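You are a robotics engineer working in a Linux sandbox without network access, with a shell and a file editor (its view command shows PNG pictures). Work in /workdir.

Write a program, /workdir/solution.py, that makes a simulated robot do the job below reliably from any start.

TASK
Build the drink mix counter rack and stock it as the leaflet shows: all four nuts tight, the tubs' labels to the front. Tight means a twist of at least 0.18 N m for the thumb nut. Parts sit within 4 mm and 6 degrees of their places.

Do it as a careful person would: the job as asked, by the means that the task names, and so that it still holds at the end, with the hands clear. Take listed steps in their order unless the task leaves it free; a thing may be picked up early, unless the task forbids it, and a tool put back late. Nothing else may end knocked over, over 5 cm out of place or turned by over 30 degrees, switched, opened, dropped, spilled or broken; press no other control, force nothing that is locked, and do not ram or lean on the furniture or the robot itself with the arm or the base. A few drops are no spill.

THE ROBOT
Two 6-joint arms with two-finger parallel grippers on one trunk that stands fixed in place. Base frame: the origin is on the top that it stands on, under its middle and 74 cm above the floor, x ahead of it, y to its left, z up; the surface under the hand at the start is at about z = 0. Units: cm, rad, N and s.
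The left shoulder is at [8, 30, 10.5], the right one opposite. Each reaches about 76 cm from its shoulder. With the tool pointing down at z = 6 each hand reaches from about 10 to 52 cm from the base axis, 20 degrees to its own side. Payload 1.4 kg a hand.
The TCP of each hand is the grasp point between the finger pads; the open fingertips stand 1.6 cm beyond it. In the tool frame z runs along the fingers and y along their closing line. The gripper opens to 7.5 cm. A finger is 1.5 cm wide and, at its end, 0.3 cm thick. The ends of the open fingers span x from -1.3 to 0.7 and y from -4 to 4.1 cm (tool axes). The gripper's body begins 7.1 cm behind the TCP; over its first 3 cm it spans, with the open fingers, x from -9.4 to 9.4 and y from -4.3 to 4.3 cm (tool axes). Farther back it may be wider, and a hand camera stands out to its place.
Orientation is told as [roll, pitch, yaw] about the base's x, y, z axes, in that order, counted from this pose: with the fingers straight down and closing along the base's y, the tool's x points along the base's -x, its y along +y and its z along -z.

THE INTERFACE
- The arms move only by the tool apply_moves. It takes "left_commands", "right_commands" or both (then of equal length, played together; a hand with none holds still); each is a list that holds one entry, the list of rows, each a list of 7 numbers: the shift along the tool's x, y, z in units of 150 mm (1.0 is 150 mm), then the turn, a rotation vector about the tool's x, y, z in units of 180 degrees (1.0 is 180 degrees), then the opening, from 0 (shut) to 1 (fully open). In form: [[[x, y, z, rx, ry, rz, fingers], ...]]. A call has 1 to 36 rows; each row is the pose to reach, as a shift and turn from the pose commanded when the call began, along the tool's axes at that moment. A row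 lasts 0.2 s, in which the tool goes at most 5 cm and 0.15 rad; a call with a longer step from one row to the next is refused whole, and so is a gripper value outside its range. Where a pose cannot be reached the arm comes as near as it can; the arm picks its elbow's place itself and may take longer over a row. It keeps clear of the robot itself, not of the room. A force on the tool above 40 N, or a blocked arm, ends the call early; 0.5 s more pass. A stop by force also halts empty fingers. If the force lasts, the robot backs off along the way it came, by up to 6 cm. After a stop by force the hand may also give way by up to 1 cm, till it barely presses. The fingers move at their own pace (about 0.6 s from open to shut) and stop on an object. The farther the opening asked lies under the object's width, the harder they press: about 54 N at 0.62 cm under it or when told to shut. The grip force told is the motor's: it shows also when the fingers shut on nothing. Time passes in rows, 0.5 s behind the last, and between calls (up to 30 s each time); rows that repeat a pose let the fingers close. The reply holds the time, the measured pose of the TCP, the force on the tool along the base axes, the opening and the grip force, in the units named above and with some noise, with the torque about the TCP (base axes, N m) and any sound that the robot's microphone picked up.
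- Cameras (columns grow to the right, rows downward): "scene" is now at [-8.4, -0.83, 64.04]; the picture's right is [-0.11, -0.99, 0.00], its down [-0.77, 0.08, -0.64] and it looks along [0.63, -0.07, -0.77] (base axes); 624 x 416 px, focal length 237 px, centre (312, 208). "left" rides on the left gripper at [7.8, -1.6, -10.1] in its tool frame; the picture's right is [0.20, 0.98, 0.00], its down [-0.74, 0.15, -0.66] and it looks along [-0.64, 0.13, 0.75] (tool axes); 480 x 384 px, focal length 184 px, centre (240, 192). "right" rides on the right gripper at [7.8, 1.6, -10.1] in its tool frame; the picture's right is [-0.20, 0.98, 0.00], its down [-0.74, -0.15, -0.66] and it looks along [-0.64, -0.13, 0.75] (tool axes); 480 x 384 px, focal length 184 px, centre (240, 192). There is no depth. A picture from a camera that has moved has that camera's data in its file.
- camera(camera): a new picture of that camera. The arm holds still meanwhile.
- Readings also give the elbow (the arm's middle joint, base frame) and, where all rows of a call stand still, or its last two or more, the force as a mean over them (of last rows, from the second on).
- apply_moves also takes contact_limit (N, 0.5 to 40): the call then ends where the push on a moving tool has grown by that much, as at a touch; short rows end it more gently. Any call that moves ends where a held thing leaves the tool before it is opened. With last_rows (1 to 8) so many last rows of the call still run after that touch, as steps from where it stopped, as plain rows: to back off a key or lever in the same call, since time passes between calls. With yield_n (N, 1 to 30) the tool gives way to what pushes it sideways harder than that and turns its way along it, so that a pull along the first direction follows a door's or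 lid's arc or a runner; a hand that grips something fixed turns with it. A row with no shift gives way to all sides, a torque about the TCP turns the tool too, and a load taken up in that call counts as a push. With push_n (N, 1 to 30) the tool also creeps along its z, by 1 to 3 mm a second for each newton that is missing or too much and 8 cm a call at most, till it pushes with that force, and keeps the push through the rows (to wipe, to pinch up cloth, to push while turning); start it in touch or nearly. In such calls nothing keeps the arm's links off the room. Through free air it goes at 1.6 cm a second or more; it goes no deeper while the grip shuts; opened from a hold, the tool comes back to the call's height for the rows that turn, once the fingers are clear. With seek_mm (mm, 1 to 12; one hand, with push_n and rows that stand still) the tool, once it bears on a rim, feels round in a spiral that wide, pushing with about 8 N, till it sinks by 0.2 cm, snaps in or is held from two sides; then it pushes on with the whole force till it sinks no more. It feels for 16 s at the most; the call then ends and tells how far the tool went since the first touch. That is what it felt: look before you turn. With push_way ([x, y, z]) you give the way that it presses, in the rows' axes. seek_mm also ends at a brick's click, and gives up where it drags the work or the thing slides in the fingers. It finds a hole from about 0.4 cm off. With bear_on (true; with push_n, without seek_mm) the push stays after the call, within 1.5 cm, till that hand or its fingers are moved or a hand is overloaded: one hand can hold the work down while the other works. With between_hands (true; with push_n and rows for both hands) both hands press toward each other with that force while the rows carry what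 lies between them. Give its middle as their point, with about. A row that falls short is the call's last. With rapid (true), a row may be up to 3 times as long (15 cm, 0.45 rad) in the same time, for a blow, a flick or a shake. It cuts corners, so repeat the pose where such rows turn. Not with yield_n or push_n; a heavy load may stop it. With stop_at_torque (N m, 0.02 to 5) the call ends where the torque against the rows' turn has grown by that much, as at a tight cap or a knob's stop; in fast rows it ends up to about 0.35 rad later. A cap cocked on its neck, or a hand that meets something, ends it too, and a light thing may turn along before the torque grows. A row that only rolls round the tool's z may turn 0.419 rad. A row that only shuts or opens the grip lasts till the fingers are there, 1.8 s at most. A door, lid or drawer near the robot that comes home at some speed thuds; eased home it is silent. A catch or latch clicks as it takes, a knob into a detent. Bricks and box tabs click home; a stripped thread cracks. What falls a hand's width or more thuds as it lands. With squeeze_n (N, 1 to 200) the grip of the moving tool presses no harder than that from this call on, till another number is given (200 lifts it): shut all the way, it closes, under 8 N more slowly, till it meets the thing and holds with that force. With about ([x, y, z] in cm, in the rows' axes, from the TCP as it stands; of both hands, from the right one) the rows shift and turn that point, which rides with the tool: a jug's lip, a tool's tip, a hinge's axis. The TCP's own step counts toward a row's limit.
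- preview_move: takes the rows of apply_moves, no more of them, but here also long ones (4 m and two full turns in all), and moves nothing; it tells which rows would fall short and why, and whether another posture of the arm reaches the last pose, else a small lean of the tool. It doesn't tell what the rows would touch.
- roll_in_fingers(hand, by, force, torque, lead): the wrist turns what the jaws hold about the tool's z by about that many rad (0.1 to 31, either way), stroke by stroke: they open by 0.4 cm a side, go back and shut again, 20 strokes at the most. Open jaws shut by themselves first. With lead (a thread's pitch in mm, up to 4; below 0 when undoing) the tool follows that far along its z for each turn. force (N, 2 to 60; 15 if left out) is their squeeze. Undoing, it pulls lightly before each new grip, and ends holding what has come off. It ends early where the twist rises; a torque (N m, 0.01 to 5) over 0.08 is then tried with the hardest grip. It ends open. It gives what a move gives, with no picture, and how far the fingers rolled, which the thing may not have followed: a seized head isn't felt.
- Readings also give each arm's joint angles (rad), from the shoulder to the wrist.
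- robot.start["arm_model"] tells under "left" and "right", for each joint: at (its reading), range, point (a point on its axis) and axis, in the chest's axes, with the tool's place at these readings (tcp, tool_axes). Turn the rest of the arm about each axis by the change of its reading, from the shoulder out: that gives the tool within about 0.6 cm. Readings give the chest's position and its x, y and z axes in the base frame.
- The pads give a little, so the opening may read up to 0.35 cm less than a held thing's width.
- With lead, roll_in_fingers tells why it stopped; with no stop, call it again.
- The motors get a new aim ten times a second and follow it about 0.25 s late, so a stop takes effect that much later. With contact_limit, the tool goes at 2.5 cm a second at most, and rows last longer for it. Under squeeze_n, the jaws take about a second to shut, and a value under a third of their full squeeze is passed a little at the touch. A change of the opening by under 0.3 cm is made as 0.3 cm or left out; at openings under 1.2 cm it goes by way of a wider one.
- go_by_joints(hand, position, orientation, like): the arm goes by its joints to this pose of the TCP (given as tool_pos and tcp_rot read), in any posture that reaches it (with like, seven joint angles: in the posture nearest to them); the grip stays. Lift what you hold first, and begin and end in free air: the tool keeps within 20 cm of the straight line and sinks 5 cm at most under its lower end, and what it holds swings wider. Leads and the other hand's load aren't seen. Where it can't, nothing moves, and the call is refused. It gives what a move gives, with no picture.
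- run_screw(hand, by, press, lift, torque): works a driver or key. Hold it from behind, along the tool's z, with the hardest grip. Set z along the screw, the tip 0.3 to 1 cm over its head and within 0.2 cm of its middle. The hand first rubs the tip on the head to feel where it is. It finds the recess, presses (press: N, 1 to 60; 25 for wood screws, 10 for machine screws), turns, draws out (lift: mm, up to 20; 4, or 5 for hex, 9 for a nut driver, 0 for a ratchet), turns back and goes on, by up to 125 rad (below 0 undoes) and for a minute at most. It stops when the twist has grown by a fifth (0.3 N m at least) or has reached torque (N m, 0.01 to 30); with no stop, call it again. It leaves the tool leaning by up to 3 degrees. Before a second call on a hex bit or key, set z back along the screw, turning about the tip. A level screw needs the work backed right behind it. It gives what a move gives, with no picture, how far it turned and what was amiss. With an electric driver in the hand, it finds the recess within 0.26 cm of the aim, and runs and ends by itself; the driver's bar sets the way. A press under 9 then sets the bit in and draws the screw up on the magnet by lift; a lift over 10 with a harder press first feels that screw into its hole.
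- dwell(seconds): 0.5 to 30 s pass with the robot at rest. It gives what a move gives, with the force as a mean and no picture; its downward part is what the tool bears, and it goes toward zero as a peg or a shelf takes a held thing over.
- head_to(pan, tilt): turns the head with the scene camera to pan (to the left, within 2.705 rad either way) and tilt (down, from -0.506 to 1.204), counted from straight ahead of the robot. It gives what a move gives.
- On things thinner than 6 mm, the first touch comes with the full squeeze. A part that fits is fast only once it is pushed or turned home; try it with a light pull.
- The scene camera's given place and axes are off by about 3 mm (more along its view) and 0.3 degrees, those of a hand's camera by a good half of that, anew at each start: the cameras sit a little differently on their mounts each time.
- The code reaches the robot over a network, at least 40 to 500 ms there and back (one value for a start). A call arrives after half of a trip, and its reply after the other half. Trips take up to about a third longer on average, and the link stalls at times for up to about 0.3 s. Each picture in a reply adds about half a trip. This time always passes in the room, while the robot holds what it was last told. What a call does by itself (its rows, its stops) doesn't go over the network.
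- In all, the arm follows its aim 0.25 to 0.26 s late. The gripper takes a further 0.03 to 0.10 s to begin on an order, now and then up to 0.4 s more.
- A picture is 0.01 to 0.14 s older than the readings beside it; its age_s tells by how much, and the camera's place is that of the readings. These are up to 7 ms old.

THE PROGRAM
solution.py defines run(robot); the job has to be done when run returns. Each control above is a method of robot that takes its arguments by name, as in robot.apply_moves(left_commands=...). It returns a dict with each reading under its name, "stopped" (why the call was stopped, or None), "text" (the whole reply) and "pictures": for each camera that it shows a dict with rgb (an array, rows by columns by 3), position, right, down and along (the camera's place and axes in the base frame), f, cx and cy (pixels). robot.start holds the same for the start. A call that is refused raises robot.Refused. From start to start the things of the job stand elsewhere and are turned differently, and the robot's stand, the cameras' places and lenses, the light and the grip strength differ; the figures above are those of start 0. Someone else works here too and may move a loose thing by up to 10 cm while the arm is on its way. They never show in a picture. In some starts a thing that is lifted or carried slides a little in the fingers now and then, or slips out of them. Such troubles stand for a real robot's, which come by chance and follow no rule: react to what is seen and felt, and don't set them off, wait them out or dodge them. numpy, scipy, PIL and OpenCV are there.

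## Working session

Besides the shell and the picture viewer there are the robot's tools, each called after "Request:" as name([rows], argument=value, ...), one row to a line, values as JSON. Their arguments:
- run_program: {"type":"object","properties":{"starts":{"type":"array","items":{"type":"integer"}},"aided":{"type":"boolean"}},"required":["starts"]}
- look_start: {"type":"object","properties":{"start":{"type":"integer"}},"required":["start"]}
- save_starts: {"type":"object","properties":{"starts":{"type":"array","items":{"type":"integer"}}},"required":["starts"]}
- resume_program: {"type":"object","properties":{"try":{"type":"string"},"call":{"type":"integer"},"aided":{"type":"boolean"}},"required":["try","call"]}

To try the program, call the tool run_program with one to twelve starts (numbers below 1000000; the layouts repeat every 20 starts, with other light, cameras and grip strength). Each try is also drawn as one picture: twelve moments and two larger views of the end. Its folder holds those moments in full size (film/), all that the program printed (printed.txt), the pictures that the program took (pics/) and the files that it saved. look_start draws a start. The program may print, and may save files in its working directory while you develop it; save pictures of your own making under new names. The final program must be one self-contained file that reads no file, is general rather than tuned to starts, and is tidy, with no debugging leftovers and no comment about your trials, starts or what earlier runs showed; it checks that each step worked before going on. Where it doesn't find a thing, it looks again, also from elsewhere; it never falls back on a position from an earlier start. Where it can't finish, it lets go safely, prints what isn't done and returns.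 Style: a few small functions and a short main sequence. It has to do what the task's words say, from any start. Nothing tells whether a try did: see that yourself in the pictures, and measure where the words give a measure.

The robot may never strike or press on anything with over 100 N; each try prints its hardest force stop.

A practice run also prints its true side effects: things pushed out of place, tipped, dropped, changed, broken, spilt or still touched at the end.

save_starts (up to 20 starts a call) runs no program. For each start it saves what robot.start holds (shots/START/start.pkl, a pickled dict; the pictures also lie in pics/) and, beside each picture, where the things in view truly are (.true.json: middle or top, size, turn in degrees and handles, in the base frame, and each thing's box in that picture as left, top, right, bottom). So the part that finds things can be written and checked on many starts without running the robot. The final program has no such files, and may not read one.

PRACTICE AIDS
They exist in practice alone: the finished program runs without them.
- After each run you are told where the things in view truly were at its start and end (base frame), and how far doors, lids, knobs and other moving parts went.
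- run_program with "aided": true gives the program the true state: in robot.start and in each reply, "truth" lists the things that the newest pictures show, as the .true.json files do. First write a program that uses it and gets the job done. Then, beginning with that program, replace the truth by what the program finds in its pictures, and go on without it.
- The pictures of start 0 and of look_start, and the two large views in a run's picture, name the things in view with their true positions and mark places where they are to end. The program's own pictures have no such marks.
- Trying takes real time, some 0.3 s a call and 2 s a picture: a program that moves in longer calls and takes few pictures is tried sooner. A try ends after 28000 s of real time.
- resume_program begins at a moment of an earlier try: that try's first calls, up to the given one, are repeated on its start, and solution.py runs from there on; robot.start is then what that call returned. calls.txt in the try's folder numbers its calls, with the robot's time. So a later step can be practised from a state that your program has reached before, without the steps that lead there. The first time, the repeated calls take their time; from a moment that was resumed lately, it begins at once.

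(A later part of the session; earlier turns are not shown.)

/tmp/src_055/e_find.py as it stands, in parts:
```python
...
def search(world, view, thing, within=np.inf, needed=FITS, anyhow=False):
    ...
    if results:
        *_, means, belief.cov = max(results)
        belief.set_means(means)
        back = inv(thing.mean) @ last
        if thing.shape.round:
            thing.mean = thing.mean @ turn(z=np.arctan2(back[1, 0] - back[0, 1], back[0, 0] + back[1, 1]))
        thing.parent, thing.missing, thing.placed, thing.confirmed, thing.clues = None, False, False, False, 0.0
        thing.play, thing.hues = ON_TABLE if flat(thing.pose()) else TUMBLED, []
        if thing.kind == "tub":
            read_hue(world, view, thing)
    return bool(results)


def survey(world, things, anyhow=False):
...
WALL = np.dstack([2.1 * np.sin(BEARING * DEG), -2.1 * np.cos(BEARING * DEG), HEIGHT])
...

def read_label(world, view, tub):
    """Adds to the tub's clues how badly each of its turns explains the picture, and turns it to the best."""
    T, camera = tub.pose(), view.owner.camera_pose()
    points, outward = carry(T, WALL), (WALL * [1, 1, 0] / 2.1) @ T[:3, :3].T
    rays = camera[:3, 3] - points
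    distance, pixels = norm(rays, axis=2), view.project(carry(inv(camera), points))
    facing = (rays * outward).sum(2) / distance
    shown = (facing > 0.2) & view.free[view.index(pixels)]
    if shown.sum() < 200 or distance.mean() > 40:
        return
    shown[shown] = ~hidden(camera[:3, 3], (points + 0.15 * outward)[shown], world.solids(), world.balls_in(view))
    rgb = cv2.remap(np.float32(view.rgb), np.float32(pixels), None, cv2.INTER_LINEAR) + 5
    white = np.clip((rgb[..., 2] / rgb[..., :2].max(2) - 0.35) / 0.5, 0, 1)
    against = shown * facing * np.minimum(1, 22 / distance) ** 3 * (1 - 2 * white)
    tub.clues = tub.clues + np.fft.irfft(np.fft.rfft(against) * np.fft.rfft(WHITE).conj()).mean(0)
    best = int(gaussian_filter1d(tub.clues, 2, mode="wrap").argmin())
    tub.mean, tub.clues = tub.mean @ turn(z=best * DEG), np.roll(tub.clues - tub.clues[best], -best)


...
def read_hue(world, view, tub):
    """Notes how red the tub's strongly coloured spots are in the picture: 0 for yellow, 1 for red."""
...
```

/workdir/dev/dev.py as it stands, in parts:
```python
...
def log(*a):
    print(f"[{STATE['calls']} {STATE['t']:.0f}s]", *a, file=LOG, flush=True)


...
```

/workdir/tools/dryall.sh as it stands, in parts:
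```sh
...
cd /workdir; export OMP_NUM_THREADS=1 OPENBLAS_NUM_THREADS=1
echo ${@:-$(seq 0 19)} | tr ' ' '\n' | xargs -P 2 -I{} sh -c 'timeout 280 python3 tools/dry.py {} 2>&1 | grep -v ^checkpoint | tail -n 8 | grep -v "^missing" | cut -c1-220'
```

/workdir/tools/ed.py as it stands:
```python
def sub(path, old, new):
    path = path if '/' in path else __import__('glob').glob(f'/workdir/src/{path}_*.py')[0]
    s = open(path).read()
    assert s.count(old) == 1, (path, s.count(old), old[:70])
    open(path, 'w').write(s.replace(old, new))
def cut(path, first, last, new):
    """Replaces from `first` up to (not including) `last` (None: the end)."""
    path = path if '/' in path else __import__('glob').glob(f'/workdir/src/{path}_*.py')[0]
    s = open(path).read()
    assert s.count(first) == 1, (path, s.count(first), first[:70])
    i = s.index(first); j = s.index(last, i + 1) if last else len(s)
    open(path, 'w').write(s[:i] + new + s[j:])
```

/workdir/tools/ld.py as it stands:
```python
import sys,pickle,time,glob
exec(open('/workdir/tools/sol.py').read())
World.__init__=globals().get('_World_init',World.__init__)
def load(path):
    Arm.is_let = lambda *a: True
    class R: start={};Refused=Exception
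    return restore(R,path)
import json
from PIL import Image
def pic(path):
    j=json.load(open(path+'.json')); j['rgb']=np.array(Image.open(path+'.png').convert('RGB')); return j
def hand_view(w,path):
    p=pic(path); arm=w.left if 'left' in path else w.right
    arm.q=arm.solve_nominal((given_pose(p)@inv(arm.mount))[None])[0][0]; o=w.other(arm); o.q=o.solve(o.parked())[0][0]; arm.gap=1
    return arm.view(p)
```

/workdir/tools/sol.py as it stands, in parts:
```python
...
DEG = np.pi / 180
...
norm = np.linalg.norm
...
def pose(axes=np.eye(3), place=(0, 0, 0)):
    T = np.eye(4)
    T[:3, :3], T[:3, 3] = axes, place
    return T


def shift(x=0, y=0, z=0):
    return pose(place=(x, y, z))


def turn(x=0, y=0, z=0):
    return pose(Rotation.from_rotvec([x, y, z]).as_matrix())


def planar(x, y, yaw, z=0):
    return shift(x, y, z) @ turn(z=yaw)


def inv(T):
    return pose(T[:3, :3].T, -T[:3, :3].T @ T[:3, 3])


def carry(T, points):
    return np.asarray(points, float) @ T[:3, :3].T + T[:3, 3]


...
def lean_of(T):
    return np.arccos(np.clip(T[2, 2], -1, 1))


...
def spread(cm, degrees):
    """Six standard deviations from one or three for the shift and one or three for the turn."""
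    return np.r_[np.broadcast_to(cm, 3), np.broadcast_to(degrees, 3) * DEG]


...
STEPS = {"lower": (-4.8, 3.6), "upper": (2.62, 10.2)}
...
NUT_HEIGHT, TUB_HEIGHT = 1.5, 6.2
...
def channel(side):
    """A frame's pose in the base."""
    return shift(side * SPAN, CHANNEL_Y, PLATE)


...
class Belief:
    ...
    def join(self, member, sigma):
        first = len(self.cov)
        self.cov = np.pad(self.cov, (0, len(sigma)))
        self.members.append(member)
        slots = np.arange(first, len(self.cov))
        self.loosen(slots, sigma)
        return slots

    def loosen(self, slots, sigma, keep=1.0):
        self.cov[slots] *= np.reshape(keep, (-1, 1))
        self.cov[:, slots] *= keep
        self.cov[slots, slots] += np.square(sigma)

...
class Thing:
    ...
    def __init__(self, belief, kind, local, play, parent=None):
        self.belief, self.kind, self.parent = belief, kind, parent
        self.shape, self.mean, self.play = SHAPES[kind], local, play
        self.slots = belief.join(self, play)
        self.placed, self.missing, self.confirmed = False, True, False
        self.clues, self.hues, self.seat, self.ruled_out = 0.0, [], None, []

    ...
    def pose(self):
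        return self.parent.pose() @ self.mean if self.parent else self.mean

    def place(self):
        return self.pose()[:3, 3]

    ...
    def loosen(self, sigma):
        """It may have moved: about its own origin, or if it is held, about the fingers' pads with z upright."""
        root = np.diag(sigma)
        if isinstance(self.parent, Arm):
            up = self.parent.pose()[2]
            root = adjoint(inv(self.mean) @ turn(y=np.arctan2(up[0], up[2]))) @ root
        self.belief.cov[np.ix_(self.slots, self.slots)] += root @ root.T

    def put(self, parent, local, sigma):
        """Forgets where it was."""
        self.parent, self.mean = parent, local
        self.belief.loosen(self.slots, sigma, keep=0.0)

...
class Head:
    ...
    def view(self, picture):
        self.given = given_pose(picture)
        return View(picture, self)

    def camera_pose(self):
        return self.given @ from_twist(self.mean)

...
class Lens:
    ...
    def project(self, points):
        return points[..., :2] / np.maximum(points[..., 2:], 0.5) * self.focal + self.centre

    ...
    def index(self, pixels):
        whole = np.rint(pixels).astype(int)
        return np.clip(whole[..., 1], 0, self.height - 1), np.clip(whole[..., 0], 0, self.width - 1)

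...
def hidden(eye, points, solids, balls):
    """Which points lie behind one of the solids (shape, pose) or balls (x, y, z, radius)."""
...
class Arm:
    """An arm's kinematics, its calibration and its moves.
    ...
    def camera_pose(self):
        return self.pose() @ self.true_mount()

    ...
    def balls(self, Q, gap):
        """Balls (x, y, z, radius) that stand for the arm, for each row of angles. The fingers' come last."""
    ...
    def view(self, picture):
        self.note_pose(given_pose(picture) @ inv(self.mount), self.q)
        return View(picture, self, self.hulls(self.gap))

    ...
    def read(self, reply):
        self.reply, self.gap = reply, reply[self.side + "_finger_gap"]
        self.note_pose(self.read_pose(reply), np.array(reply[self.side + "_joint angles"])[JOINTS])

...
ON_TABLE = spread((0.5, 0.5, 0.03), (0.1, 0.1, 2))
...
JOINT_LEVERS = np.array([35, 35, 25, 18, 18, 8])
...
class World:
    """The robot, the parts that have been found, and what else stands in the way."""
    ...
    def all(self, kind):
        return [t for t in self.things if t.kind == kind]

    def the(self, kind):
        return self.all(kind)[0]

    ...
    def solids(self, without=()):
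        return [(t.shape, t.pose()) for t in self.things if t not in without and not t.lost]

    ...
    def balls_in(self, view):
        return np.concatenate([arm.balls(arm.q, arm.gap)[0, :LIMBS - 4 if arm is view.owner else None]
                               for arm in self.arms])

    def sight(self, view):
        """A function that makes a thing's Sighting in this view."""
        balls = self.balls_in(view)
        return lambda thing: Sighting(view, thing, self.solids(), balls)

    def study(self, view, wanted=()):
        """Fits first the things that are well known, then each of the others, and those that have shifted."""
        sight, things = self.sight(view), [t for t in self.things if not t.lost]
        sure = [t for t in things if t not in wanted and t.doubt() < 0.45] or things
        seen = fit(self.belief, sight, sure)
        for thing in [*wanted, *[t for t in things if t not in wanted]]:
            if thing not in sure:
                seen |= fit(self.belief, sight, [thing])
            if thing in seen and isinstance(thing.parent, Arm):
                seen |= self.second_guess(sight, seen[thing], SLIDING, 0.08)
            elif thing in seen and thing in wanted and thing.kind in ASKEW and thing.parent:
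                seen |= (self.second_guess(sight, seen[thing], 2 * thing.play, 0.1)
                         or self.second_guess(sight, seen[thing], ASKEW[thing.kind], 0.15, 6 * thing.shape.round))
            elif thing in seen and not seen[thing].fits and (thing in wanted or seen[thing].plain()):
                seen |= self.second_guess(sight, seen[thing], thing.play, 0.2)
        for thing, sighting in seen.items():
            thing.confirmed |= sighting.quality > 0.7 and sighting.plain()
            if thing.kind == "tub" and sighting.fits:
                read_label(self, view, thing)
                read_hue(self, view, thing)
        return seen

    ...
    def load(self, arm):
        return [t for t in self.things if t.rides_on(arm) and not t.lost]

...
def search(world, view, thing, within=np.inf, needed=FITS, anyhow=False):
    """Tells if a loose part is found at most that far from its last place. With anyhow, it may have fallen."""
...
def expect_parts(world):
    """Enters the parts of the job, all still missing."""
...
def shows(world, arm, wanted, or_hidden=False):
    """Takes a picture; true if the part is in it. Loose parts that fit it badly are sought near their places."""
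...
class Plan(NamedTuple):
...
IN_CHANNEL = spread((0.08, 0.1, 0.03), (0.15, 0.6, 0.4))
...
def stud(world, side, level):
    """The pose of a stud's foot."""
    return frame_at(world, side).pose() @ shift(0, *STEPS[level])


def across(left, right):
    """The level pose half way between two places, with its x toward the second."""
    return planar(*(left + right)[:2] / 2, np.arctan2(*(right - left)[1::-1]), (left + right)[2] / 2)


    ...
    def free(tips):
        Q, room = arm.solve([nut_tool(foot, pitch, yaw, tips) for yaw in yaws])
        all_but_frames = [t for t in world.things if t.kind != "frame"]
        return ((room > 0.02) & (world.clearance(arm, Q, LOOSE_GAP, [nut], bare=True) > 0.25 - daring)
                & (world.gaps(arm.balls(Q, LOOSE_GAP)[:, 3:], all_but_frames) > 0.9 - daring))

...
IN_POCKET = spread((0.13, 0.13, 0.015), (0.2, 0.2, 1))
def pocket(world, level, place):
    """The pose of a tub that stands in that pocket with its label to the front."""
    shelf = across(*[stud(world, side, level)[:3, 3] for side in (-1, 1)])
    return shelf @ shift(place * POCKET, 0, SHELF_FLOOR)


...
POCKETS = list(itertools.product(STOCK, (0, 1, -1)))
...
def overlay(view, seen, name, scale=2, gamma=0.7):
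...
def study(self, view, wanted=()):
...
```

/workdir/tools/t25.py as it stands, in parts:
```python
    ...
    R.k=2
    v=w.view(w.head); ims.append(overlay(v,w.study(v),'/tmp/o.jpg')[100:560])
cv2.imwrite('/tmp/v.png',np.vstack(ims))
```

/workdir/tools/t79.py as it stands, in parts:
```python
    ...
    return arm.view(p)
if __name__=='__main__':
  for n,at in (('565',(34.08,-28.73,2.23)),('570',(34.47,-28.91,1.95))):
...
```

```bash
cd /workdir && cat tools/t86.py tools/t85.py | head -90; ls src/dev* dev* 2>/dev/null; ls runs | tail -32; ls runs/054*/ | head -30; grep -l "tub slipped" runs/0[345]*/printed.txt
```

```text
exec(open('/workdir/tools/ld.py').read())
w=load('/workdir/runs/051_start5008/state_set_base.pkl')
sh=min(w.all('shelf'),key=lambda t:norm(t.place()-[20.7,-34,0]))
ot=[t for t in w.all('shelf') if t is not sh][0]; ot.mean=planar(18,-7,-1.7,5)
goals=[(w.the('base').pose()@shift(0,2.9,14)@turn(z=a),0) for a in (0,np.pi)]
p=best_plan(w,sh,goals); print(p.cost)
p=best_plan(w,sh,stages(w,sh,goals)); print(p.cost,p.goal[:3,3],p.grasp.round(2))
import glob,re
rows=[]
for d in sorted(glob.glob('/workdir/runs/04[89]_*')+glob.glob('/workdir/runs/05[01]_*')):
    try: L=open(d+'/dev.txt').read().split('\n'); M=open(d+'/moves.txt').read().split('\n')
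    except: continue
    gaps={int(m[1:].split()[0]):float(re.search(r'gap([\d.]+)',m).group(1)) for m in M if m}
    i=0
    for i,l in enumerate(L):
        if re.search(r'\] enter \w+ nut',l):
            c=int(l[1:].split()[0]); n=0; z=[];tl=[]
            for m in L[i+1:]:
                if 'down ' in m: n+=1; z.append(float(re.search(r'down\s+\[([^\]]*)\]',m).group(1).split()[2]))
                t=re.search(r'nut\[[^\]]*\] y-?\d+ t([\d.]+)/(\d+)',m)
                if t: tl.append(int(t.group(2)))
                if 'let_go' in m or 'TROUBLE' in m: break
            g=gaps[min(k for k in gaps if k>c)]
            rows.append((g,n,d[-13:],l.split()[3],z[:3],tl[:2],tl[-1:]))
import collections
for lo,hi in ((0,2.36),(2.36,2.43),(2.43,3)):
    print(lo,hi,sorted(collections.Counter(r[1] for r in rows if lo<=r[0]<hi).items()))
for r in rows:
    if r[1]>=4: print(r)
dev:
dev.py
p20.py
x1.py
x10.py
x11.py
x12.py
x13.py
x14.py
x2.py
x3.py
x4.py
x5.py
x6.py
x7.py
x8.py
x9.py
052_start2124
052_start2126
052_start2127
052_start2129
052_start2130
052_start2133
053_start5012
053_start5013
053_start5014
053_start5015
053_start5016
053_start5017
053_start5018
053_start5019
053_start5020
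053_start5021
053_start5022
053_start5023
054_start221
054_start237
055_start6000
055_start6001
055_start6004
055_start6005
055_start6006
055_start6007
055_start6008
055_start6009
055_start6010
055_start6011
055_start6012
055_start6017
runs/054_start221/:
calls.txt
dev.txt
film
film.png
moves.txt
o001.jpg
o002.jpg
o003.jpg
o004.jpg
o005.jpg
o006.jpg
o007.jpg
o008.jpg
o009.jpg
o010.jpg
o011.jpg
o012.jpg
o013.jpg
o014.jpg
o015.jpg
o016.jpg
o017.jpg
o018.jpg
o019.jpg
o020.jpg
o021.jpg
o022.jpg
o023.jpg
o024.jpg
```

```bash
cd /workdir && cat tools/ld.py tools/ed.py && cat > /tmp/e1.py <<'EOF'
exec(open('tools/ed.py').read())
sub('e_find', '''        if thing.kind == "tub":
            read_hue(world, view, thing)
    return bool(results)''', '''        if thing.kind == "tub":
            thing.lid_clue = 0.0 if anyhow else thing.lid_clue
            read_ends(world, view, thing)
            read_hue(world, view, thing)
    return bool(results)''')
cut('e_find', 'def read_label(world, view, tub):', '    tub.clues = tub.clues + np.fft', '''def read_wall(world, view, tub, wall, least_facing):
    """How much each of these points of the tub's wall counts in the picture, and how white it shows."""
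    T, camera = tub.pose(), view.owner.camera_pose()
    points, outward = carry(T, wall), (wall * [1, 1, 0] / 2.1) @ T[:3, :3].T
    rays = camera[:3, 3] - points
    distance, pixels = norm(rays, axis=2), view.project(carry(inv(camera), points))
    facing = (rays * outward).sum(2) / distance
    shown = (facing > least_facing) & view.free[view.index(pixels)]
    if shown.sum() < 200 or distance.mean() > 40:
        return np.zeros((2, *shown.shape))
    shown[shown] = ~hidden(camera[:3, 3], (points + 0.15 * outward)[shown], world.solids(), world.balls_in(view))
    rgb = cv2.remap(np.float32(view.rgb), np.float32(pixels), None, cv2.INTER_LINEAR) + 5
    white = np.clip((rgb[..., 2] / rgb[..., :2].max(2) - 0.35) / 0.5, 0, 1)
    return shown * facing * np.minimum(1, 22 / distance) ** 3, white


def read_ends(world, view, tub):
    """Turns a fallen tub end for end if its label shows next to what has been taken for its lid."""
    weights, white = read_wall(world, view, tub, np.r_[WALL[1:5], WALL[1:5] * [1, 1, -1] + [0, 0, TUB_HEIGHT]], 0.45)
    tub.lid_clue += (np.minimum(weights[:4], weights[4:]) * (white[:4] - white[4:])).mean(0).sum()
    log("   ends", round(tub.lid_clue, 1), tub.place().round(1), round(lean_of(tub.pose()) / DEG))
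    if tub.lid_clue < -10:
        tub.mean, tub.lid_clue, tub.clues = tub.mean @ shift(z=TUB_HEIGHT) @ turn(y=np.pi), -tub.lid_clue, 0.0
        tub.loosen(spread(0.15, 1))


def read_label(world, view, tub):
    """Adds to the tub's clues how badly each of its turns explains the picture, and turns it to the best."""
    weights, white = read_wall(world, view, tub, WALL, 0.2)
    if not weights.any():
        return
    against = weights * (1 - 2 * white)
    tub.clues = tub.clues + np.fft''')
sub('d_world', '''                read_label(self, view, thing)''', '''                read_ends(self, view, thing)
                read_label(self, view, thing)''')
sub('b_belief', '''self.clues, self.hues, self.seat, self.ruled_out = 0.0, [], None, []''', '''self.clues, self.lid_clue, self.hues, self.seat, self.ruled_out = 0.0, np.inf, [], None, []''')
EOF
python /tmp/e1.py; grep -n "def read_label" -A14 src/e_find.py; sed -n 1,60p dev/dev.py
```

```text
import sys,pickle,time,glob
exec(open('/workdir/tools/sol.py').read())
World.__init__=globals().get('_World_init',World.__init__)
def load(path):
    Arm.is_let = lambda *a: True
    class R: start={};Refused=Exception
    return restore(R,path)
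import json
from PIL import Image
def pic(path):
    j=json.load(open(path+'.json')); j['rgb']=np.array(Image.open(path+'.png').convert('RGB')); return j
def hand_view(w,path):
    p=pic(path); arm=w.left if 'left' in path else w.right
    arm.q=arm.solve_nominal((given_pose(p)@inv(arm.mount))[None])[0][0]; o=w.other(arm); o.q=o.solve(o.parked())[0][0]; arm.gap=1
    return arm.view(p)
def sub(path, old, new):
    path = path if '/' in path else __import__('glob').glob(f'/workdir/src/{path}_*.py')[0]
    s = open(path).read()
    assert s.count(old) == 1, (path, s.count(old), old[:70])
    open(path, 'w').write(s.replace(old, new))
def cut(path, first, last, new):
    """Replaces from `first` up to (not including) `last` (None: the end)."""
    path = path if '/' in path else __import__('glob').glob(f'/workdir/src/{path}_*.py')[0]
    s = open(path).read()
    assert s.count(first) == 1, (path, s.count(first), first[:70])
    i = s.index(first); j = s.index(last, i + 1) if last else len(s)
    open(path, 'w').write(s[:i] + new + s[j:])
234:def read_label(world, view, tub):
235-    """Adds to the tub's clues how badly each of its turns explains the picture, and turns it to the best."""
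236-    T, camera = tub.pose(), view.owner.camera_pose()
237-    points, outward = carry(T, WALL), (WALL * [1, 1, 0] / 2.1) @ T[:3, :3].T
238-    rays = camera[:3, 3] - points
239-    distance, pixels = norm(rays, axis=2), view.project(carry(inv(camera), points))
240-    facing = (rays * outward).sum(2) / distance
241-    shown = (facing > 0.2) & view.free[view.index(pixels)]
242-    if shown.sum() < 200 or distance.mean() > 40:
243-        return
244-    shown[shown] = ~hidden(camera[:3, 3], (points + 0.15 * outward)[shown], world.solids(), world.balls_in(view))
245-    rgb = cv2.remap(np.float32(view.rgb), np.float32(pixels), None, cv2.INTER_LINEAR) + 5
246-    white = np.clip((rgb[..., 2] / rgb[..., :2].max(2) - 0.35) / 0.5, 0, 1)
247-    against = shown * facing * np.minimum(1, 22 / distance) ** 3 * (1 - 2 * white)
248-    tub.clues = tub.clues + np.fft.irfft(np.fft.rfft(against) * np.fft.rfft(WHITE).conj()).mean(0)


# ================================================================ DEV
import time, pickle, os
KINDS = {"counter rack base": "base", "side frame": "frame", "header sign": "sign", "small shelf": "shelf",
         "thumb nut": "nut", "lemon drink mix tub": "tub", "orange drink mix tub": "tub", "frame holder": "holder"}
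np.set_printoptions(precision=2, suppress=True, linewidth=170)


def truth_list(truth):
    out = []
    for e in truth:
        k = KINDS.get(e["name"])
        if k:
            c = np.array(e["centre"], float)
            T = planar(c[0], c[1], e["yaw"] * DEG, c[2] - e["size"][2] / 2)
            out.append((k, e["name"].split()[0] if k == "tub" else None, T, e))
    return out


def overlay(view, seen, name, scale=2, gamma=0.7):
    im = cv2.resize((255 * (view.rgb[:, :, ::-1] / 255.) ** gamma).astype(np.uint8), None, fx=scale, fy=scale, interpolation=cv2.INTER_CUBIC)
    for t, s in seen.items():
        s.update()
        col = (0, 255, 0) if s.fits else (0, 0, 255)
        for p, d in zip(s.pixels, s.tangents):
            a, b = ((p + 0.5 + k * d * 0.6) * scale - 0.5 for k in (-1, 1))
            cv2.line(im, tuple(np.rint(a * 16).astype(int)), tuple(np.rint(b * 16).astype(int)), col, 1, cv2.LINE_AA, 4)
    cs, _ = cv2.findContours(np.uint8(~view.free), cv2.RETR_LIST, cv2.CHAIN_APPROX_SIMPLE)
    cv2.polylines(im, [c * scale for c in cs], True, (255, 0, 255), 1)
    cv2.imwrite(name, im)
    return im


import sys, types, traceback
_mod = sys.modules.setdefault("soldev", types.ModuleType("soldev"))
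for _c in (World, Belief, Thing, Head, Arm, Lens, Shape):
    _c.__module__ = "soldev"; setattr(_mod, _c.__name__, _c)
LOG = open("dev.txt", "w") if os.path.basename(os.getcwd())[:1].isdigit() else open(os.devnull, "w")
STATE = dict(calls=0, pics=0, world=None, t=0, truth=None)


def log(*a):
    print(f"[{STATE['calls']} {STATE['t']:.0f}s]", *a, file=LOG, flush=True)


class Spy:
    def __init__(self, robot):
        self._r, self.start, self.Refused = robot, robot.start, robot.Refused

    def __getattr__(self, name):
        if name.startswith("_"): raise AttributeError(name)
        def call(**k):
            r = getattr(self._r, name)(**k)
            STATE["calls"] += 1
            STATE["t"] = r.get("t", STATE["t"])
            if r.get("truth"): STATE["truth"] = r["truth"]
            side = "left" if "left_commands" in k or k.get("hand") == "left" else "right"
            opts = {a: b for a, b in k.items() if "commands" not in a}
            if "out of reach" in r.get("text", "") or r.get("stopped") or name == "roll_in_fingers" or "push_n" in k or "sound" in r.get("text", "").lower():Traceback (most recent call last):
  File "/tmp/e1.py", line 2, in <module>
    sub('e_find', '''        if thing.kind == "tub":
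    ~~~^^^^^^^^^^^^^^^^^^^^^^^^^^^^^^^^^^^^^^^^^^^^^
                read_hue(world, view, thing)
                ^^^^^^^^^^^^^^^^^^^^^^^^^^^^
    ...<3 lines>...
                read_hue(world, view, thing)
                ^^^^^^^^^^^^^^^^^^^^^^^^^^^^
        return bool(results)''')
        ^^^^^^^^^^^^^^^^^^^^^^^^
  File "<string>", line 2, in sub
IndexError: list index out of range
```

```bash
cd /workdir && sed -i "s/'e_find'/'e'/g; s/'d_world'/'d'/; s/'b_belief'/'b'/" /tmp/e1.py && python /tmp/e1.py && grep -n "def read_label" -A10 src/e_find.py && cat src/[a-z]_*.py dev/dev.py > tools/sol.py && md5sum solution.py && cat > tools/t90.py <<'EOF'
exec(open('/workdir/tools/ld.py').read())
def log(*a):
    if 'ends' in a[0]: OUT.append(' '.join(map(str,a)))
start=pickle.load(open('/workdir/shots/5/start.pkl','rb'))
class R: pass
R.start=start
ims=[]
def trial(path,near,rack=None):
    global OUT
    OUT=[]
    w=World(R); expect_parts(w)
    for a in w.arms:
        a.mean[:3]=[1.4,.35*a.sign,-.3]; a.mean[12:18]=np.array([0,0,0,2,0,0])*DEG
    if rack is not None:
        b=w.the('base'); b.put(None,planar(*rack),ON_TABLE); b.missing=False
        for f,s in zip(w.all('frame'),(1,-1)): f.put(b,channel(s),IN_CHANNEL); f.missing=False
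        for sh,l in zip(w.all('shelf'),STEPS):
            T=across(*[stud(w,s,l)[:3,3] for s in (-1,1)]); sh.put(b,inv(b.pose())@T,spread(.05,.2)); sh.missing=False
        for t,(l,p) in zip(w.all('tub')[1:],[x for x in POCKETS if x!=('upper',-1)]):
            t.put(b,inv(b.pose())@pocket(w,l,p),IN_POCKET); t.missing=False
    v=hand_view(w,path); tub=w.all('tub')[0]; tub.mean=shift(*near)
    if rack is not None: w.study(v)
    OUT.clear()
    ok=search(w,v,tub,9,anyhow=True); T=tub.pose()
    print(path[-22:],ok,'axis',T[:3,2].round(2),'mid',carry(T,[0,0,3.1]).round(1),round(tub.lid_clue,1),OUT,flush=True)
    if ok:
        im=overlay(v,{tub:w.sight(v)(tub)},'/tmp/o.jpg',1)
        p=v.project(carry(inv(v.owner.camera_pose())@T,np.array([[0,0,6.2]])))[0]
        cv2.circle(im,tuple(np.int32(p)),4,(255,0,0),-1); cv2.putText(im,path[-10:]+f' {tub.lid_clue:.0f}',(5,20),0,.6,(0,0,255),2); ims.append(im)
def sheet(name,cols=4):
    while len(ims)%cols: ims.append(ims[0]*0)
    cv2.imwrite(name,np.vstack([np.hstack(ims[i:i+cols]) for i in range(0,len(ims),cols)]))
if __name__=='__main__' and len(sys.argv)==1:
    P='/workdir/runs/055_start6005/pics/'
    for n in ('1370_right','1375_left','1389_left','1391_left','1393_left','1398_right','1405_right','1355_left','1357_left','1364_right'):
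        trial(P+n,(27.5,-1,13),(23.7,-7.3,-100*DEG))
    for n in ('1426_left','1429_left','1431_left'):
        trial(P+n,(14,14,0))
    sheet('/tmp/s1.png')
EOF
OMP_NUM_THREADS=1 timeout 500 python tools/t90.py
```

```text
262:def read_label(world, view, tub):
263-    """Adds to the tub's clues how badly each of its turns explains the picture, and turns it to the best."""
264-    weights, white = read_wall(world, view, tub, WALL, 0.2)
265-    if not weights.any():
266-        return
267-    against = weights * (1 - 2 * white)
268-    tub.clues = tub.clues + np.fft    tub.clues = tub.clues + np.fft.irfft(np.fft.rfft(against) * np.fft.rfft(WHITE).conj()).mean(0)
269-    best = int(gaussian_filter1d(tub.clues, 2, mode="wrap").argmin())
270-    tub.mean, tub.clues = tub.mean @ turn(z=best * DEG), np.roll(tub.clues - tub.clues[best], -best)
271-
272-
56af56474a15a3a4c2d6ad8aa5ac8427  solution.py
Traceback (most recent call last):
  File "/workdir/tools/t90.py", line 1, in <module>
    exec(open('/workdir/tools/ld.py').read())
    ~~~~^^^^^^^^^^^^^^^^^^^^^^^^^^^^^^^^^^^^^
  File "<string>", line 2, in <module>
  File "<string>", line 1561
    tub.clues = tub.clues + np.fft    tub.clues = tub.clues + np.fft.irfft(np.fft.rfft(against) * np.fft.rfft(WHITE).conj()).mean(0)
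                                      ^^^
SyntaxError: invalid syntax
```

View /tmp/s1.png

```text
The path /tmp/s1.png does not exist. Please provide a valid path.
```

```bash
cd /workdir && sed -i 's/    tub.clues = tub.clues + np.fft    tub.clues/    tub.clues/' src/e_find.py && cat src/[a-z]_*.py dev/dev.py > tools/sol.py && OMP_NUM_THREADS=1 timeout 500 python tools/t90.py
```

```text
Traceback (most recent call last):
  File "/workdir/tools/t90.py", line 36, in <module>
    trial(P+n,(27.5,-1,13),(23.7,-7.3,-100*DEG))
    ~~~~~^^^^^^^^^^^^^^^^^^^^^^^^^^^^^^^^^^^^^^^
  File "/workdir/tools/t90.py", line 18, in trial
    T=across(*[stud(w,s,l)[:3,3] for s in (-1,1)]); sh.put(b,inv(b.pose())@T,spread(.05,.2)); sh.missing=False
               ~~~~^^^^^^^
  File "<string>", line 2450, in stud
  File "<string>", line 2445, in frame_at
ValueError: max() iterable argument is empty
```

View /tmp/s1.png

```text
The path /tmp/s1.png does not exist. Please provide a valid path.
```

```bash
cd /workdir && sed -i 's/f.put(b,channel(s),IN_CHANNEL); f.missing=False/f.put(b,channel(s),IN_CHANNEL); f.missing=False; f.placed=True/' tools/t90.py && OMP_NUM_THREADS=1 timeout 500 python tools/t90.py
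```

```text
rt6005/pics/1370_right False axis [0. 0. 1.] mid [27.5 -1.  16.1] inf []
art6005/pics/1375_left True axis [-0.04  0.91  0.41] mid [31.4  9.1  3.1] -3.1 ['   ends -3.1 [31.5  6.3  1.8] 66']
art6005/pics/1389_left False axis [0. 0. 1.] mid [27.5 -1.  16.1] inf []
art6005/pics/1391_left False axis [0. 0. 1.] mid [27.5 -1.  16.1] inf []
art6005/pics/1393_left True axis [0.85 0.07 0.52] mid [29.5  8.2  3.3] -1.1 ['   ends -1.1 [26.8  8.   1.7] 59']
rt6005/pics/1398_right False axis [0. 0. 1.] mid [27.5 -1.  16.1] inf []
rt6005/pics/1405_right True axis [-0.04  0.72  0.69] mid [28.3  8.6  3.6] 1.1 ['   ends 1.1 [28.5  6.4  1.5] 46']
art6005/pics/1355_left False axis [0. 0. 1.] mid [27.5 -1.  16.1] inf []
art6005/pics/1357_left True axis [ 0.21 -0.95 -0.22] mid [26.  -0.7 15.7] 45.6 ['   ends -45.6 [26.7 -3.6 15. ] 77']
rt6005/pics/1364_right False axis [0. 0. 1.] mid [27.5 -1.  16.1] inf []
art6005/pics/1426_left True axis [-0. -0.  1.] mid [20.4 15.1  3.1] -5.9 ['   ends -5.9 [20.4 15.1  0. ] 0']
art6005/pics/1429_left True axis [ 0. -0. -1.] mid [21.1 15.8  3.1] 32.0 ['   ends -32.0 [21.1 15.8  0. ] 0']
art6005/pics/1431_left True axis [ 0.  0. -1.] mid [21.  15.9  3.1] 32.1 ['   ends -32.1 [21.  15.9  0. ] 0']
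```

View /tmp/s1.png

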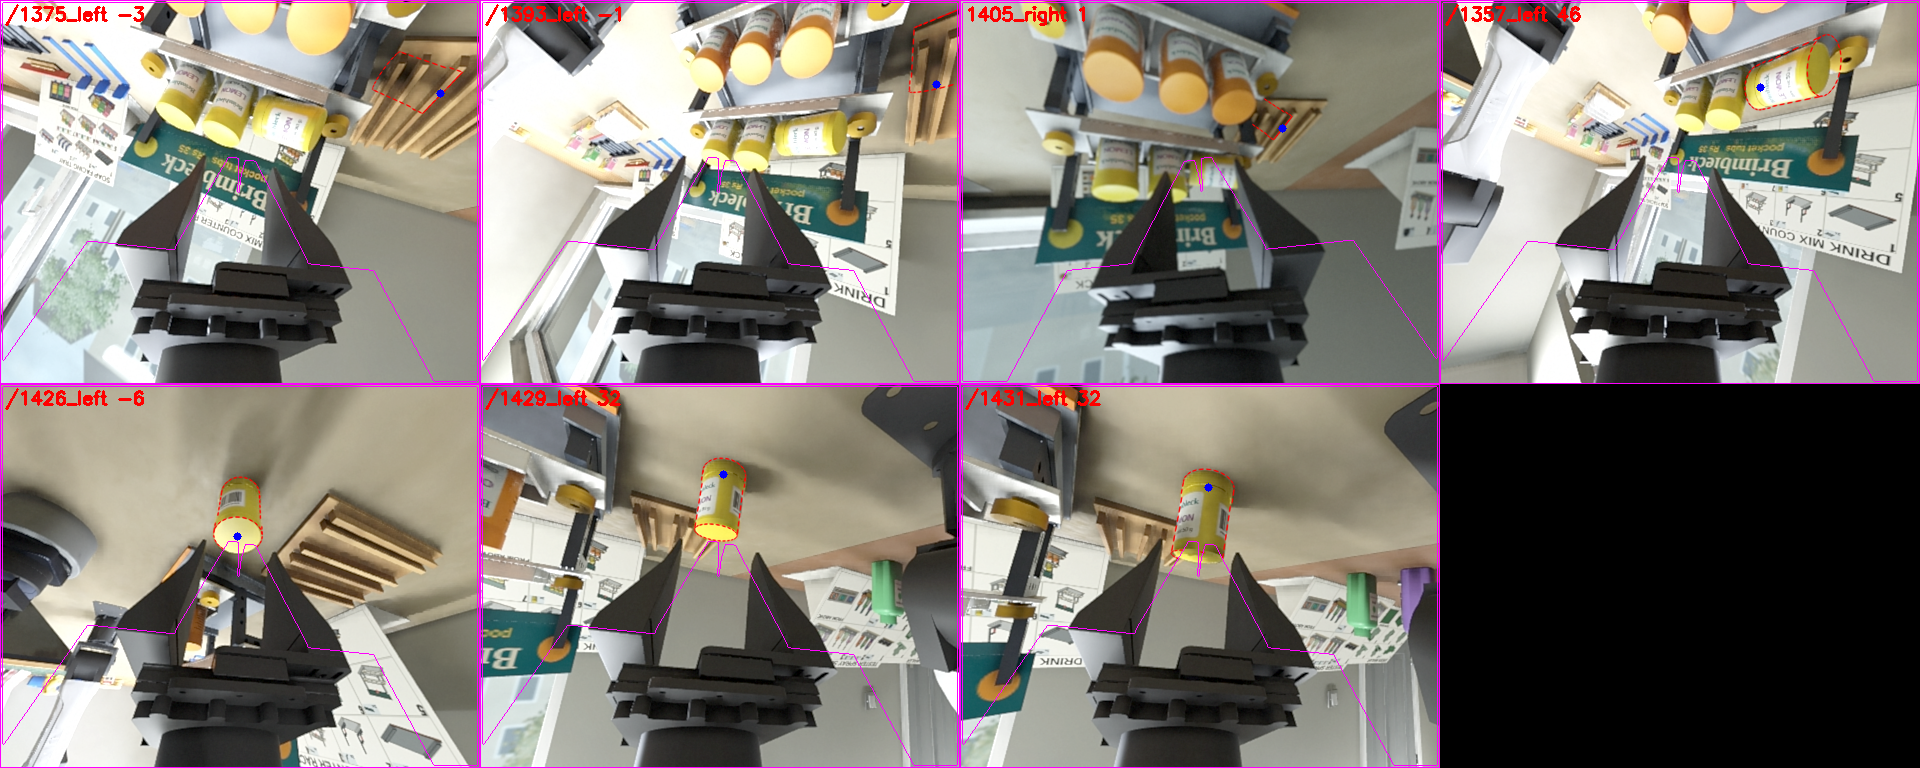

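```bash
cd /workdir && ls runs/051_start5003 | grep -v "^o[0-9]" ; ls runs/051_start5003/pics | tail -5; grep -n "checkpoint\|stock" runs/051_start5003/dev.txt | head -20; sed -n 60,175p dev/dev.py
```

```text
calls.txt
dev.txt
film
film.png
moves.txt
pics
printed.txt
solution.py
state_check_rack.pkl
state_fit_nut.pkl
state_fit_shelf.pkl
state_fit_sign.pkl
state_look_around.pkl
state_set_base.pkl
992_right.png
996_left.json
996_left.png
997_right.json
997_right.png
566:[813 1617s] STEP stock upper 0
594:[860 1698s] STEP stock upper 1
622:[903 1769s] STEP stock upper -1
644:[938 1839s] STEP stock lower 0
666:[976 1910s] STEP stock lower 1
700:[1033 1998s] STEP stock lower -1
740:[1093 2143s] stock upper 0
741:[1093 2143s] stock upper 1
742:[1093 2143s] stock upper -1
743:[1093 2143s] stock lower 0
744:[1093 2143s] stock lower 1
766:[1125 2188s] stock lower -1
            if "out of reach" in r.get("text", "") or r.get("stopped") or name == "roll_in_fingers" or "push_n" in k or "sound" in r.get("text", "").lower():
                log("  CALL", name, opts, r.get("stopped"), r.get(side + "_ft_force"), r.get(side + "_torque"), r.get(side + "_finger_gap"),
                    {a: b for a, b in r.items() if not a.startswith(("left", "right", "chest", "head", "truth", "text", "pictures", "stopped", "taken")) and a != "t"})
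                if "out of reach" in r.get("text", "") or r.get("stopped") or name == "roll_in_fingers" or "seek_mm" in k:
                    log("  TEXT", " | ".join(l for l in r.get("text", "").split("\n") if not l.startswith(("left_", "right_", "chest", "head", "t:", "right joints", "left joints", "stops so")) or "reach" in l)[:700])
            return r
        return call


def errors(world, things):
    """Estimate minus truth, against the base where there is one."""
    if not STATE["truth"]: return ""
    TL, out = truth_list(STATE["truth"]), []
    for t in things:
        c = [(norm(np.array(e["centre"]) - carry(t.pose(), (0, 0, e["size"][2] / 2))), i) for i, (k, fl, T, e) in enumerate(TL) if k == t.kind]
        if c:
            e = TL[min(c)[1]][3]
            d = carry(t.pose(), (0, 0, e["size"][2] / 2)) - e["centre"]
            out.append(f"{t.kind}{d} y{wrap(yaw_of(t.pose()) - e['yaw'] * DEG) / DEG:.0f} t{lean_of(t.pose()) / DEG:.1f}/{e.get('tilt')}")
    return " ".join(out)


_study = World.study
def study(self, view, wanted=()):
    c0 = view.owner.camera_pose()
    seen = _study(self, view, wanted)
    e = to_twist(inv(c0) @ view.owner.camera_pose())
    STATE["pics"] += 1
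    overlay(view, seen, f"o{STATE['pics']:03d}.jpg")
    pickle.dump(dict(rgb=view.rgb, cam=view.owner.camera_pose(), f=view.focal, c=view.centre, free=view.free, truth=STATE["truth"],
                     things=[(t.kind, None, t.pose(), t.placed) for t in self.things]), open(f"r{STATE['pics']:03d}.pkl", "wb")) if STATE.get("rec") else 0
    tot = sum(s.count for s in seen.values()) or 1
    log(f"  o{STATE['pics']} {view.owner.side} d{norm(e[:3]):.2f},{norm(e[3:]) / DEG:.2f} fit {sum(s.count for s in seen.values() if s.fits)}/{tot}",
        " ".join(f"{t.kind}:{seen[t].count}:{seen[t].quality:.2f}" for t in seen if t in wanted or not seen[t].fits and seen[t].count > 45),
        errors(self, [*wanted, *self.all("base")]) if wanted else "")
    return seen
World.study = study


MOVES = open("moves.txt", "w") if LOG.name == "dev.txt" else LOG
_move = move
def move(aims, **options):
    r = _move(aims, **options)
    for self, rows in aims.items():
        want = self.poses(rows[-1])[0]
        T, k = self.pose(), self.side
        print(f"[{STATE['calls']} {STATE['t']:.0f}s] {k[0]} n{len(rows)} at{T[:3, 3]} tilt{lean_of(T @ DOWN) / DEG:.1f} cmd-meas{want[:3, 3] - T[:3, 3]} dq{np.round((rows[-1] - self.q) / DEG, 1)} F{self.reply[k + '_ft_force']} T{self.reply[k + '_torque']} gap{self.gap}",
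              *options.values(), "STOP" if r else "", file=MOVES, flush=True)
    return r


def traced(name):
    f = globals()[name]
    def g(*a, **k):
        log(name, *[x.side if isinstance(x, Arm) else f"{x}@{x.place()}" if isinstance(x, Thing) else x for x in [b for y in a for b in (y[1:3] if isinstance(y, Plan) else [y])] if isinstance(x, (Arm, Thing, str, int))])
        r = f(*a, **k)
        if isinstance(r, np.ndarray) and r.size < 7 or isinstance(r, (bool, float)): log("  ->", r)
        return r
    g.__name__ = name
    globals()[name] = g


def checkpoint(world, name):
    robot = world.robot
    for o in (world, *world.arms): o.robot = None
    pickle.dump((world, STATE, robot.start["head pan, tilt"]), open(f"state_{name}.pkl", "wb"))
    for o in (world, *world.arms): o.robot = robot
    log("CHECKPOINT", name); print("checkpoint", name, STATE["calls"], STATE["t"])


def restore(robot, path):
    world, state, pan = pickle.load(open(path, "rb"))
    STATE.update(state)
    spy = Spy(robot); spy.start = {**robot.start, "head pan, tilt": pan}
    for o in (world, *world.arms): o.robot = spy
    for t in world.things: t.shape = SHAPES[t.kind]; t.clues = getattr(t, 'clues', 0.0); t.confirmed = getattr(t, 'confirmed', True); t.ruled_out = []; t.hues = getattr(t, 'hues', [0.1 if getattr(t, 'flavour', 0) == 'lemon' else 0.45])
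    world.troubles = 0; world.surveyed = True
    for a in world.arms: a.friction = getattr(a, "friction", FRICTION); a.shunned = []
    if isinstance(world.fixtures, list): world.fixtures = dict(zip(["pole", "left", "right", "leaflet"], world.fixtures)); world.fence(world.right_end, world.left_end)
    if "t" in robot.start and "left_tool_pos" in robot.start:
        for a in world.arms:
            lead = a.lead; a.read(robot.start); a.lead = lead
    return world


for _n in "close_in let_go move_on_table find_again search drag choose_site calibrate sweep carry_over enter fit_frame fit_shelf set_nut fit_nut look_at inspect fit_sign stock recover search_near make_room put_away stands_in_slot".split():
    if _n in globals(): traced(_n)
```

```bash
cd /workdir && cat > tools/t91.py <<'EOF'
exec(open('/workdir/tools/ld.py').read())
import re,os
os.chdir('/tmp')
def log(*a): pass
World.study=_study
vals=[]
for run in sys.argv[1:]:
    d=f'/workdir/runs/{run}/'; L=open(d+'dev.txt').read()
    c0=int(re.search(r'\[(\d+) \d+s\] STEP stock upper 0',L).group(1))
    files=sorted((int(os.path.basename(f).split('_')[0]),f[:-4]) for f in glob.glob(d+'pics/*t.png'))
    files=[f for n,f in files if n>c0]
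    for state,some in (('fit_sign',files[:-6:3]),('check_rack',files[-6:])):
        for f in some:
            w=load(d+f'state_{state}.pkl')
            for t in w.things: t.lid_clue=1000.0
            v=hand_view(w,f); seen=w.study(v)
            for t in w.all('tub'):
                if t.lid_clue!=1000: vals.append((round(t.lid_clue-1000,1),f[-26:],state,round(seen[t].quality,2)))
vals.sort(); print(len(vals),np.percentile([v[0] for v in vals],[0,1,5,25,50,75,95]).round(1)); print(vals[:6])
EOF
export OMP_NUM_THREADS=1; (timeout 250 python tools/t91.py 051_start5000 051_start5001 051_start5002 051_start5003 051_start5004 051_start5005 & timeout 250 python tools/t91.py 051_start5006 051_start5007 051_start5008 051_start5009 051_start5010 051_start5011; wait)
```

```text
201 [-7.3  0.   0.2  6.9 21.8 37.  53.8]
[(np.float64(-7.3), '_start5001/pics/1010_right', 'fit_sign', np.float64(0.6)), (np.float64(-0.3), '_start5000/pics/1104_right', 'check_rack', np.float64(0.55)), (np.float64(-0.0), '1_start5002/pics/946_right', 'fit_sign', np.float64(0.75)), (np.float64(0.0), '1_start5002/pics/962_right', 'fit_sign', np.float64(0.59)), (np.float64(0.0), '1_start5003/pics/1197_left', 'check_rack', np.float64(0.97)), (np.float64(0.1), '1_start5001/pics/918_right', 'fit_sign', np.float64(0.95))]
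236 [-2.  -0.3  0.1  5.8 18.7 36.1 54.2]
[(np.float64(-2.0), '_start5007/pics/1023_right', 'fit_sign', np.float64(0.73)), (np.float64(-1.1), '_start5008/pics/1033_right', 'fit_sign', np.float64(0.67)), (np.float64(-0.4), '1_start5006/pics/1274_left', 'check_rack', np.float64(0.57)), (np.float64(-0.0), '1_start5007/pics/977_right', 'fit_sign', np.float64(0.89)), (np.float64(-0.0), '1_start5009/pics/1006_left', 'fit_sign', np.float64(0.85)), (np.float64(-0.0), '1_start5011/pics/1034_left', 'fit_sign', np.float64(0.83))]
```

```bash
cd /workdir && python - <<'EOF'
s=open('tools/dry.py').read()
s=s.replace("out=[]\ntry:", '''out=[]
_travel=Arm.travel; NEAR=[]
def travel(self,corners,speed):
    tubs=[t for t in w.all('tub') if t.placed]
    if tubs:
        pts=[self.q,*corners]; Q=np.concatenate([np.linspace(a,b,int(norm((b-a)*JOINT_LEVERS)/.5)+2) for a,b in zip(pts,pts[1:])])
        B=self.balls(Q,self.gap)[:,3:]; F=B.reshape(-1,4)
        g=np.min([t.shape.distance(carry(inv(t.pose()),F[:,:3]))-F[:,3] for t in tubs],axis=0).reshape(len(Q),-1).min(1)
        d=np.r_[0,np.cumsum(norm(np.diff(B[:,:,:3],axis=0),axis=2)[:,-30:].max(1))]
        mid=(d>4)&(d<d[-1]-4)
        if mid.any() and g[mid].min()<2: k=np.flatnonzero(mid)[g[mid].argmin()]; NEAR.append(f'{self.side[0]}{len(corners)} start {g[0]:.1f} min {g[k]:.1f} at {d[k]:.0f}/{d[-1]:.0f} end {g[-1]:.1f} near {d[g<2].max() if g[-1]>2 else -1:.0f}')
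    return _travel(self,corners,speed)
Arm.travel=travel
if os.environ.get('FLIP'):
    _fs=fit_sign
    def fit_sign(w):
        _fs(w)
        if not hasattr(w,'flipped'):
            w.flipped=1
            for t in [w.all('tub')[int(os.environ['FLIP'])]]: t.mean=t.mean@shift(z=TUB_HEIGHT)@turn(y=np.pi)
try:''')
s+="\nfor x in NEAR: print('    ',x)\n"
open('tools/dry2.py','w').write(s)
EOF
export OMP_NUM_THREADS=1 OPENBLAS_NUM_THREADS=1; (FLIP=1 timeout 280 python tools/dry2.py 5 2>&1 | grep -v ^checkpoint | cut -c1-230 & FLIP=4 timeout 280 python tools/dry2.py 12 2>&1 | grep -v ^checkpoint | cut -c1-230; wait)
```

```text
Traceback (most recent call last):
  File "/workdir/tools/dry2.py", line 16, in <module>
    World.__init__=_World_init; w=World(R); w.view=lambda a:None; w.study=lambda *a:{}
                   ^^^^^^^^^^^
NameError: name '_World_init' is not defined
Traceback (most recent call last):
  File "/workdir/tools/dry2.py", line 16, in <module>
    World.__init__=_World_init; w=World(R); w.view=lambda a:None; w.study=lambda *a:{}
                   ^^^^^^^^^^^
NameError: name '_World_init' is not defined
```

```bash
cd /workdir && grep -ln "_World_init =" dev/*; grep -n "_attempt =" dev/*; cat dev/x14.py | head -30; tail -30 dev/dev.py
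```

```text
dev/x10.py
dev/x10.py:7:_attempt = attempt


_plan_strokes = plan_strokes
def plan_strokes(world, nut, foot):
    if foot[2] > 9 and world.troubles == 0:
        pitch = (-6 if foot[1] < world.the("base").place()[1] else -12) * DEG
        plan = max([(arm, pitch, *free_turn(world, arm, nut, foot, pitch)) for arm in world.arms], key=lambda p: p[3] - p[2])
        log("   plan forced", plan[0].side, round(pitch / DEG), round((plan[3] - plan[2]) / DEG))
        if plan[3] - plan[2] > 33 * DEG:
            return plan
    return _plan_strokes(world, nut, foot)
        return r
    g.__name__ = name
    globals()[name] = g


def checkpoint(world, name):
    robot = world.robot
    for o in (world, *world.arms): o.robot = None
    pickle.dump((world, STATE, robot.start["head pan, tilt"]), open(f"state_{name}.pkl", "wb"))
    for o in (world, *world.arms): o.robot = robot
    log("CHECKPOINT", name); print("checkpoint", name, STATE["calls"], STATE["t"])


def restore(robot, path):
    world, state, pan = pickle.load(open(path, "rb"))
    STATE.update(state)
    spy = Spy(robot); spy.start = {**robot.start, "head pan, tilt": pan}
    for o in (world, *world.arms): o.robot = spy
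    for t in world.things: t.shape = SHAPES[t.kind]; t.clues = getattr(t, 'clues', 0.0); t.confirmed = getattr(t, 'confirmed', True); t.ruled_out = []; t.hues = getattr(t, 'hues', [0.1 if getattr(t, 'flavour', 0) == 'lemon' else 0.45])
    world.troubles = 0; world.surveyed = True
    for a in world.arms: a.friction = getattr(a, "friction", FRICTION); a.shunned = []
    if isinstance(world.fixtures, list): world.fixtures = dict(zip(["pole", "left", "right", "leaflet"], world.fixtures)); world.fence(world.right_end, world.left_end)
    if "t" in robot.start and "left_tool_pos" in robot.start:
        for a in world.arms:
            lead = a.lead; a.read(robot.start); a.lead = lead
    return world


for _n in "close_in let_go move_on_table find_again search drag choose_site calibrate sweep carry_over enter fit_frame fit_shelf set_nut fit_nut look_at inspect fit_sign stock recover search_near make_room put_away stands_in_slot".split():
    if _n in globals(): traced(_n)
```

```bash
cd /workdir && cat dev/x10.py; cat src/[a-z]_*.py dev/dev.py dev/x10.py > tools/sol.py; export OMP_NUM_THREADS=1 OPENBLAS_NUM_THREADS=1; (FLIP=1 timeout 280 python tools/dry2.py 5 2>&1 | grep -v ^checkpoint | cut -c1-230 & FLIP=4 timeout 280 python tools/dry2.py 12 2>&1 | grep -v ^checkpoint | cut -c1-230; wait)
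```

```text
_World_init = World.__init__
def _init(self, robot):
    _World_init(self, Spy(robot))
World.__init__ = _init
_attempt = attempt
def attempt(world, step, *a):
    log("STEP", step.__name__, *a)
    r = _attempt(world, step, *a)
    name = step.__name__ + "".join(map(str, a))
    if r: checkpoint(world, "fail")
    elif name in ("look_around", "set_base", "fit_shelfupper", "fit_nut-1upper", "fit_sign", "check_rack"): checkpoint(world, step.__name__)
    return r
A trouble in stock: neither hand can take the tub to its place.
A trouble in stock: neither hand can take the tub to its place.
A trouble in stock: neither hand can take the tub to its place.
A trouble in stock: neither hand can take the tub to its place.
   12 ['upper', -1] TROUBLE stock neither hand can take the tub to its place 
12 cpu 85 rows 1062s [21. -0.] -88 semmD 60 17.0 3.4 0 True fr fr sh sh nu:0/100 nu:0/85 nu:0/50 nu:0/55 si st stm stm!m!m!m!m st st st ch wi
     r4 start 1.1 min 2.0 at 4/74 end 15.6 near 4
A trouble in set_base: neither hand can take the nut to its place.
A trouble in set_base: neither hand can take the nut to its place.
A trouble in set_base: neither hand can take the nut to its place.
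A trouble in set_base: neither hand can take the nut to its place.
A trouble in set_base: neither hand can take the nut to its place.
A trouble in set_base: neither hand can take the nut to its place.
A trouble in set_base: neither hand can take the nut to its place.
A trouble in set_base: neither hand can take the nut to its place.
A trouble in set_base: neither hand can take the nut to its place.
A trouble in set_base: neither hand can take the nut to its place.
A trouble in set_base: neither hand can take the nut to its place.
A trouble in set_base: neither hand can take the nut to its place.
A trouble in set_base: neither hand can take the nut to its place.
A trouble in set_base: neither hand can take the nut to its place.
A trouble in set_base: neither hand can take the nut to its place.
   TROUBLE set_base neither hand can take the nut to its place 
  FAIL 5 set_base [] neither hand can take the nut to its place
5 cpu 111 rows 102s [ 26. -13.] 97 
```

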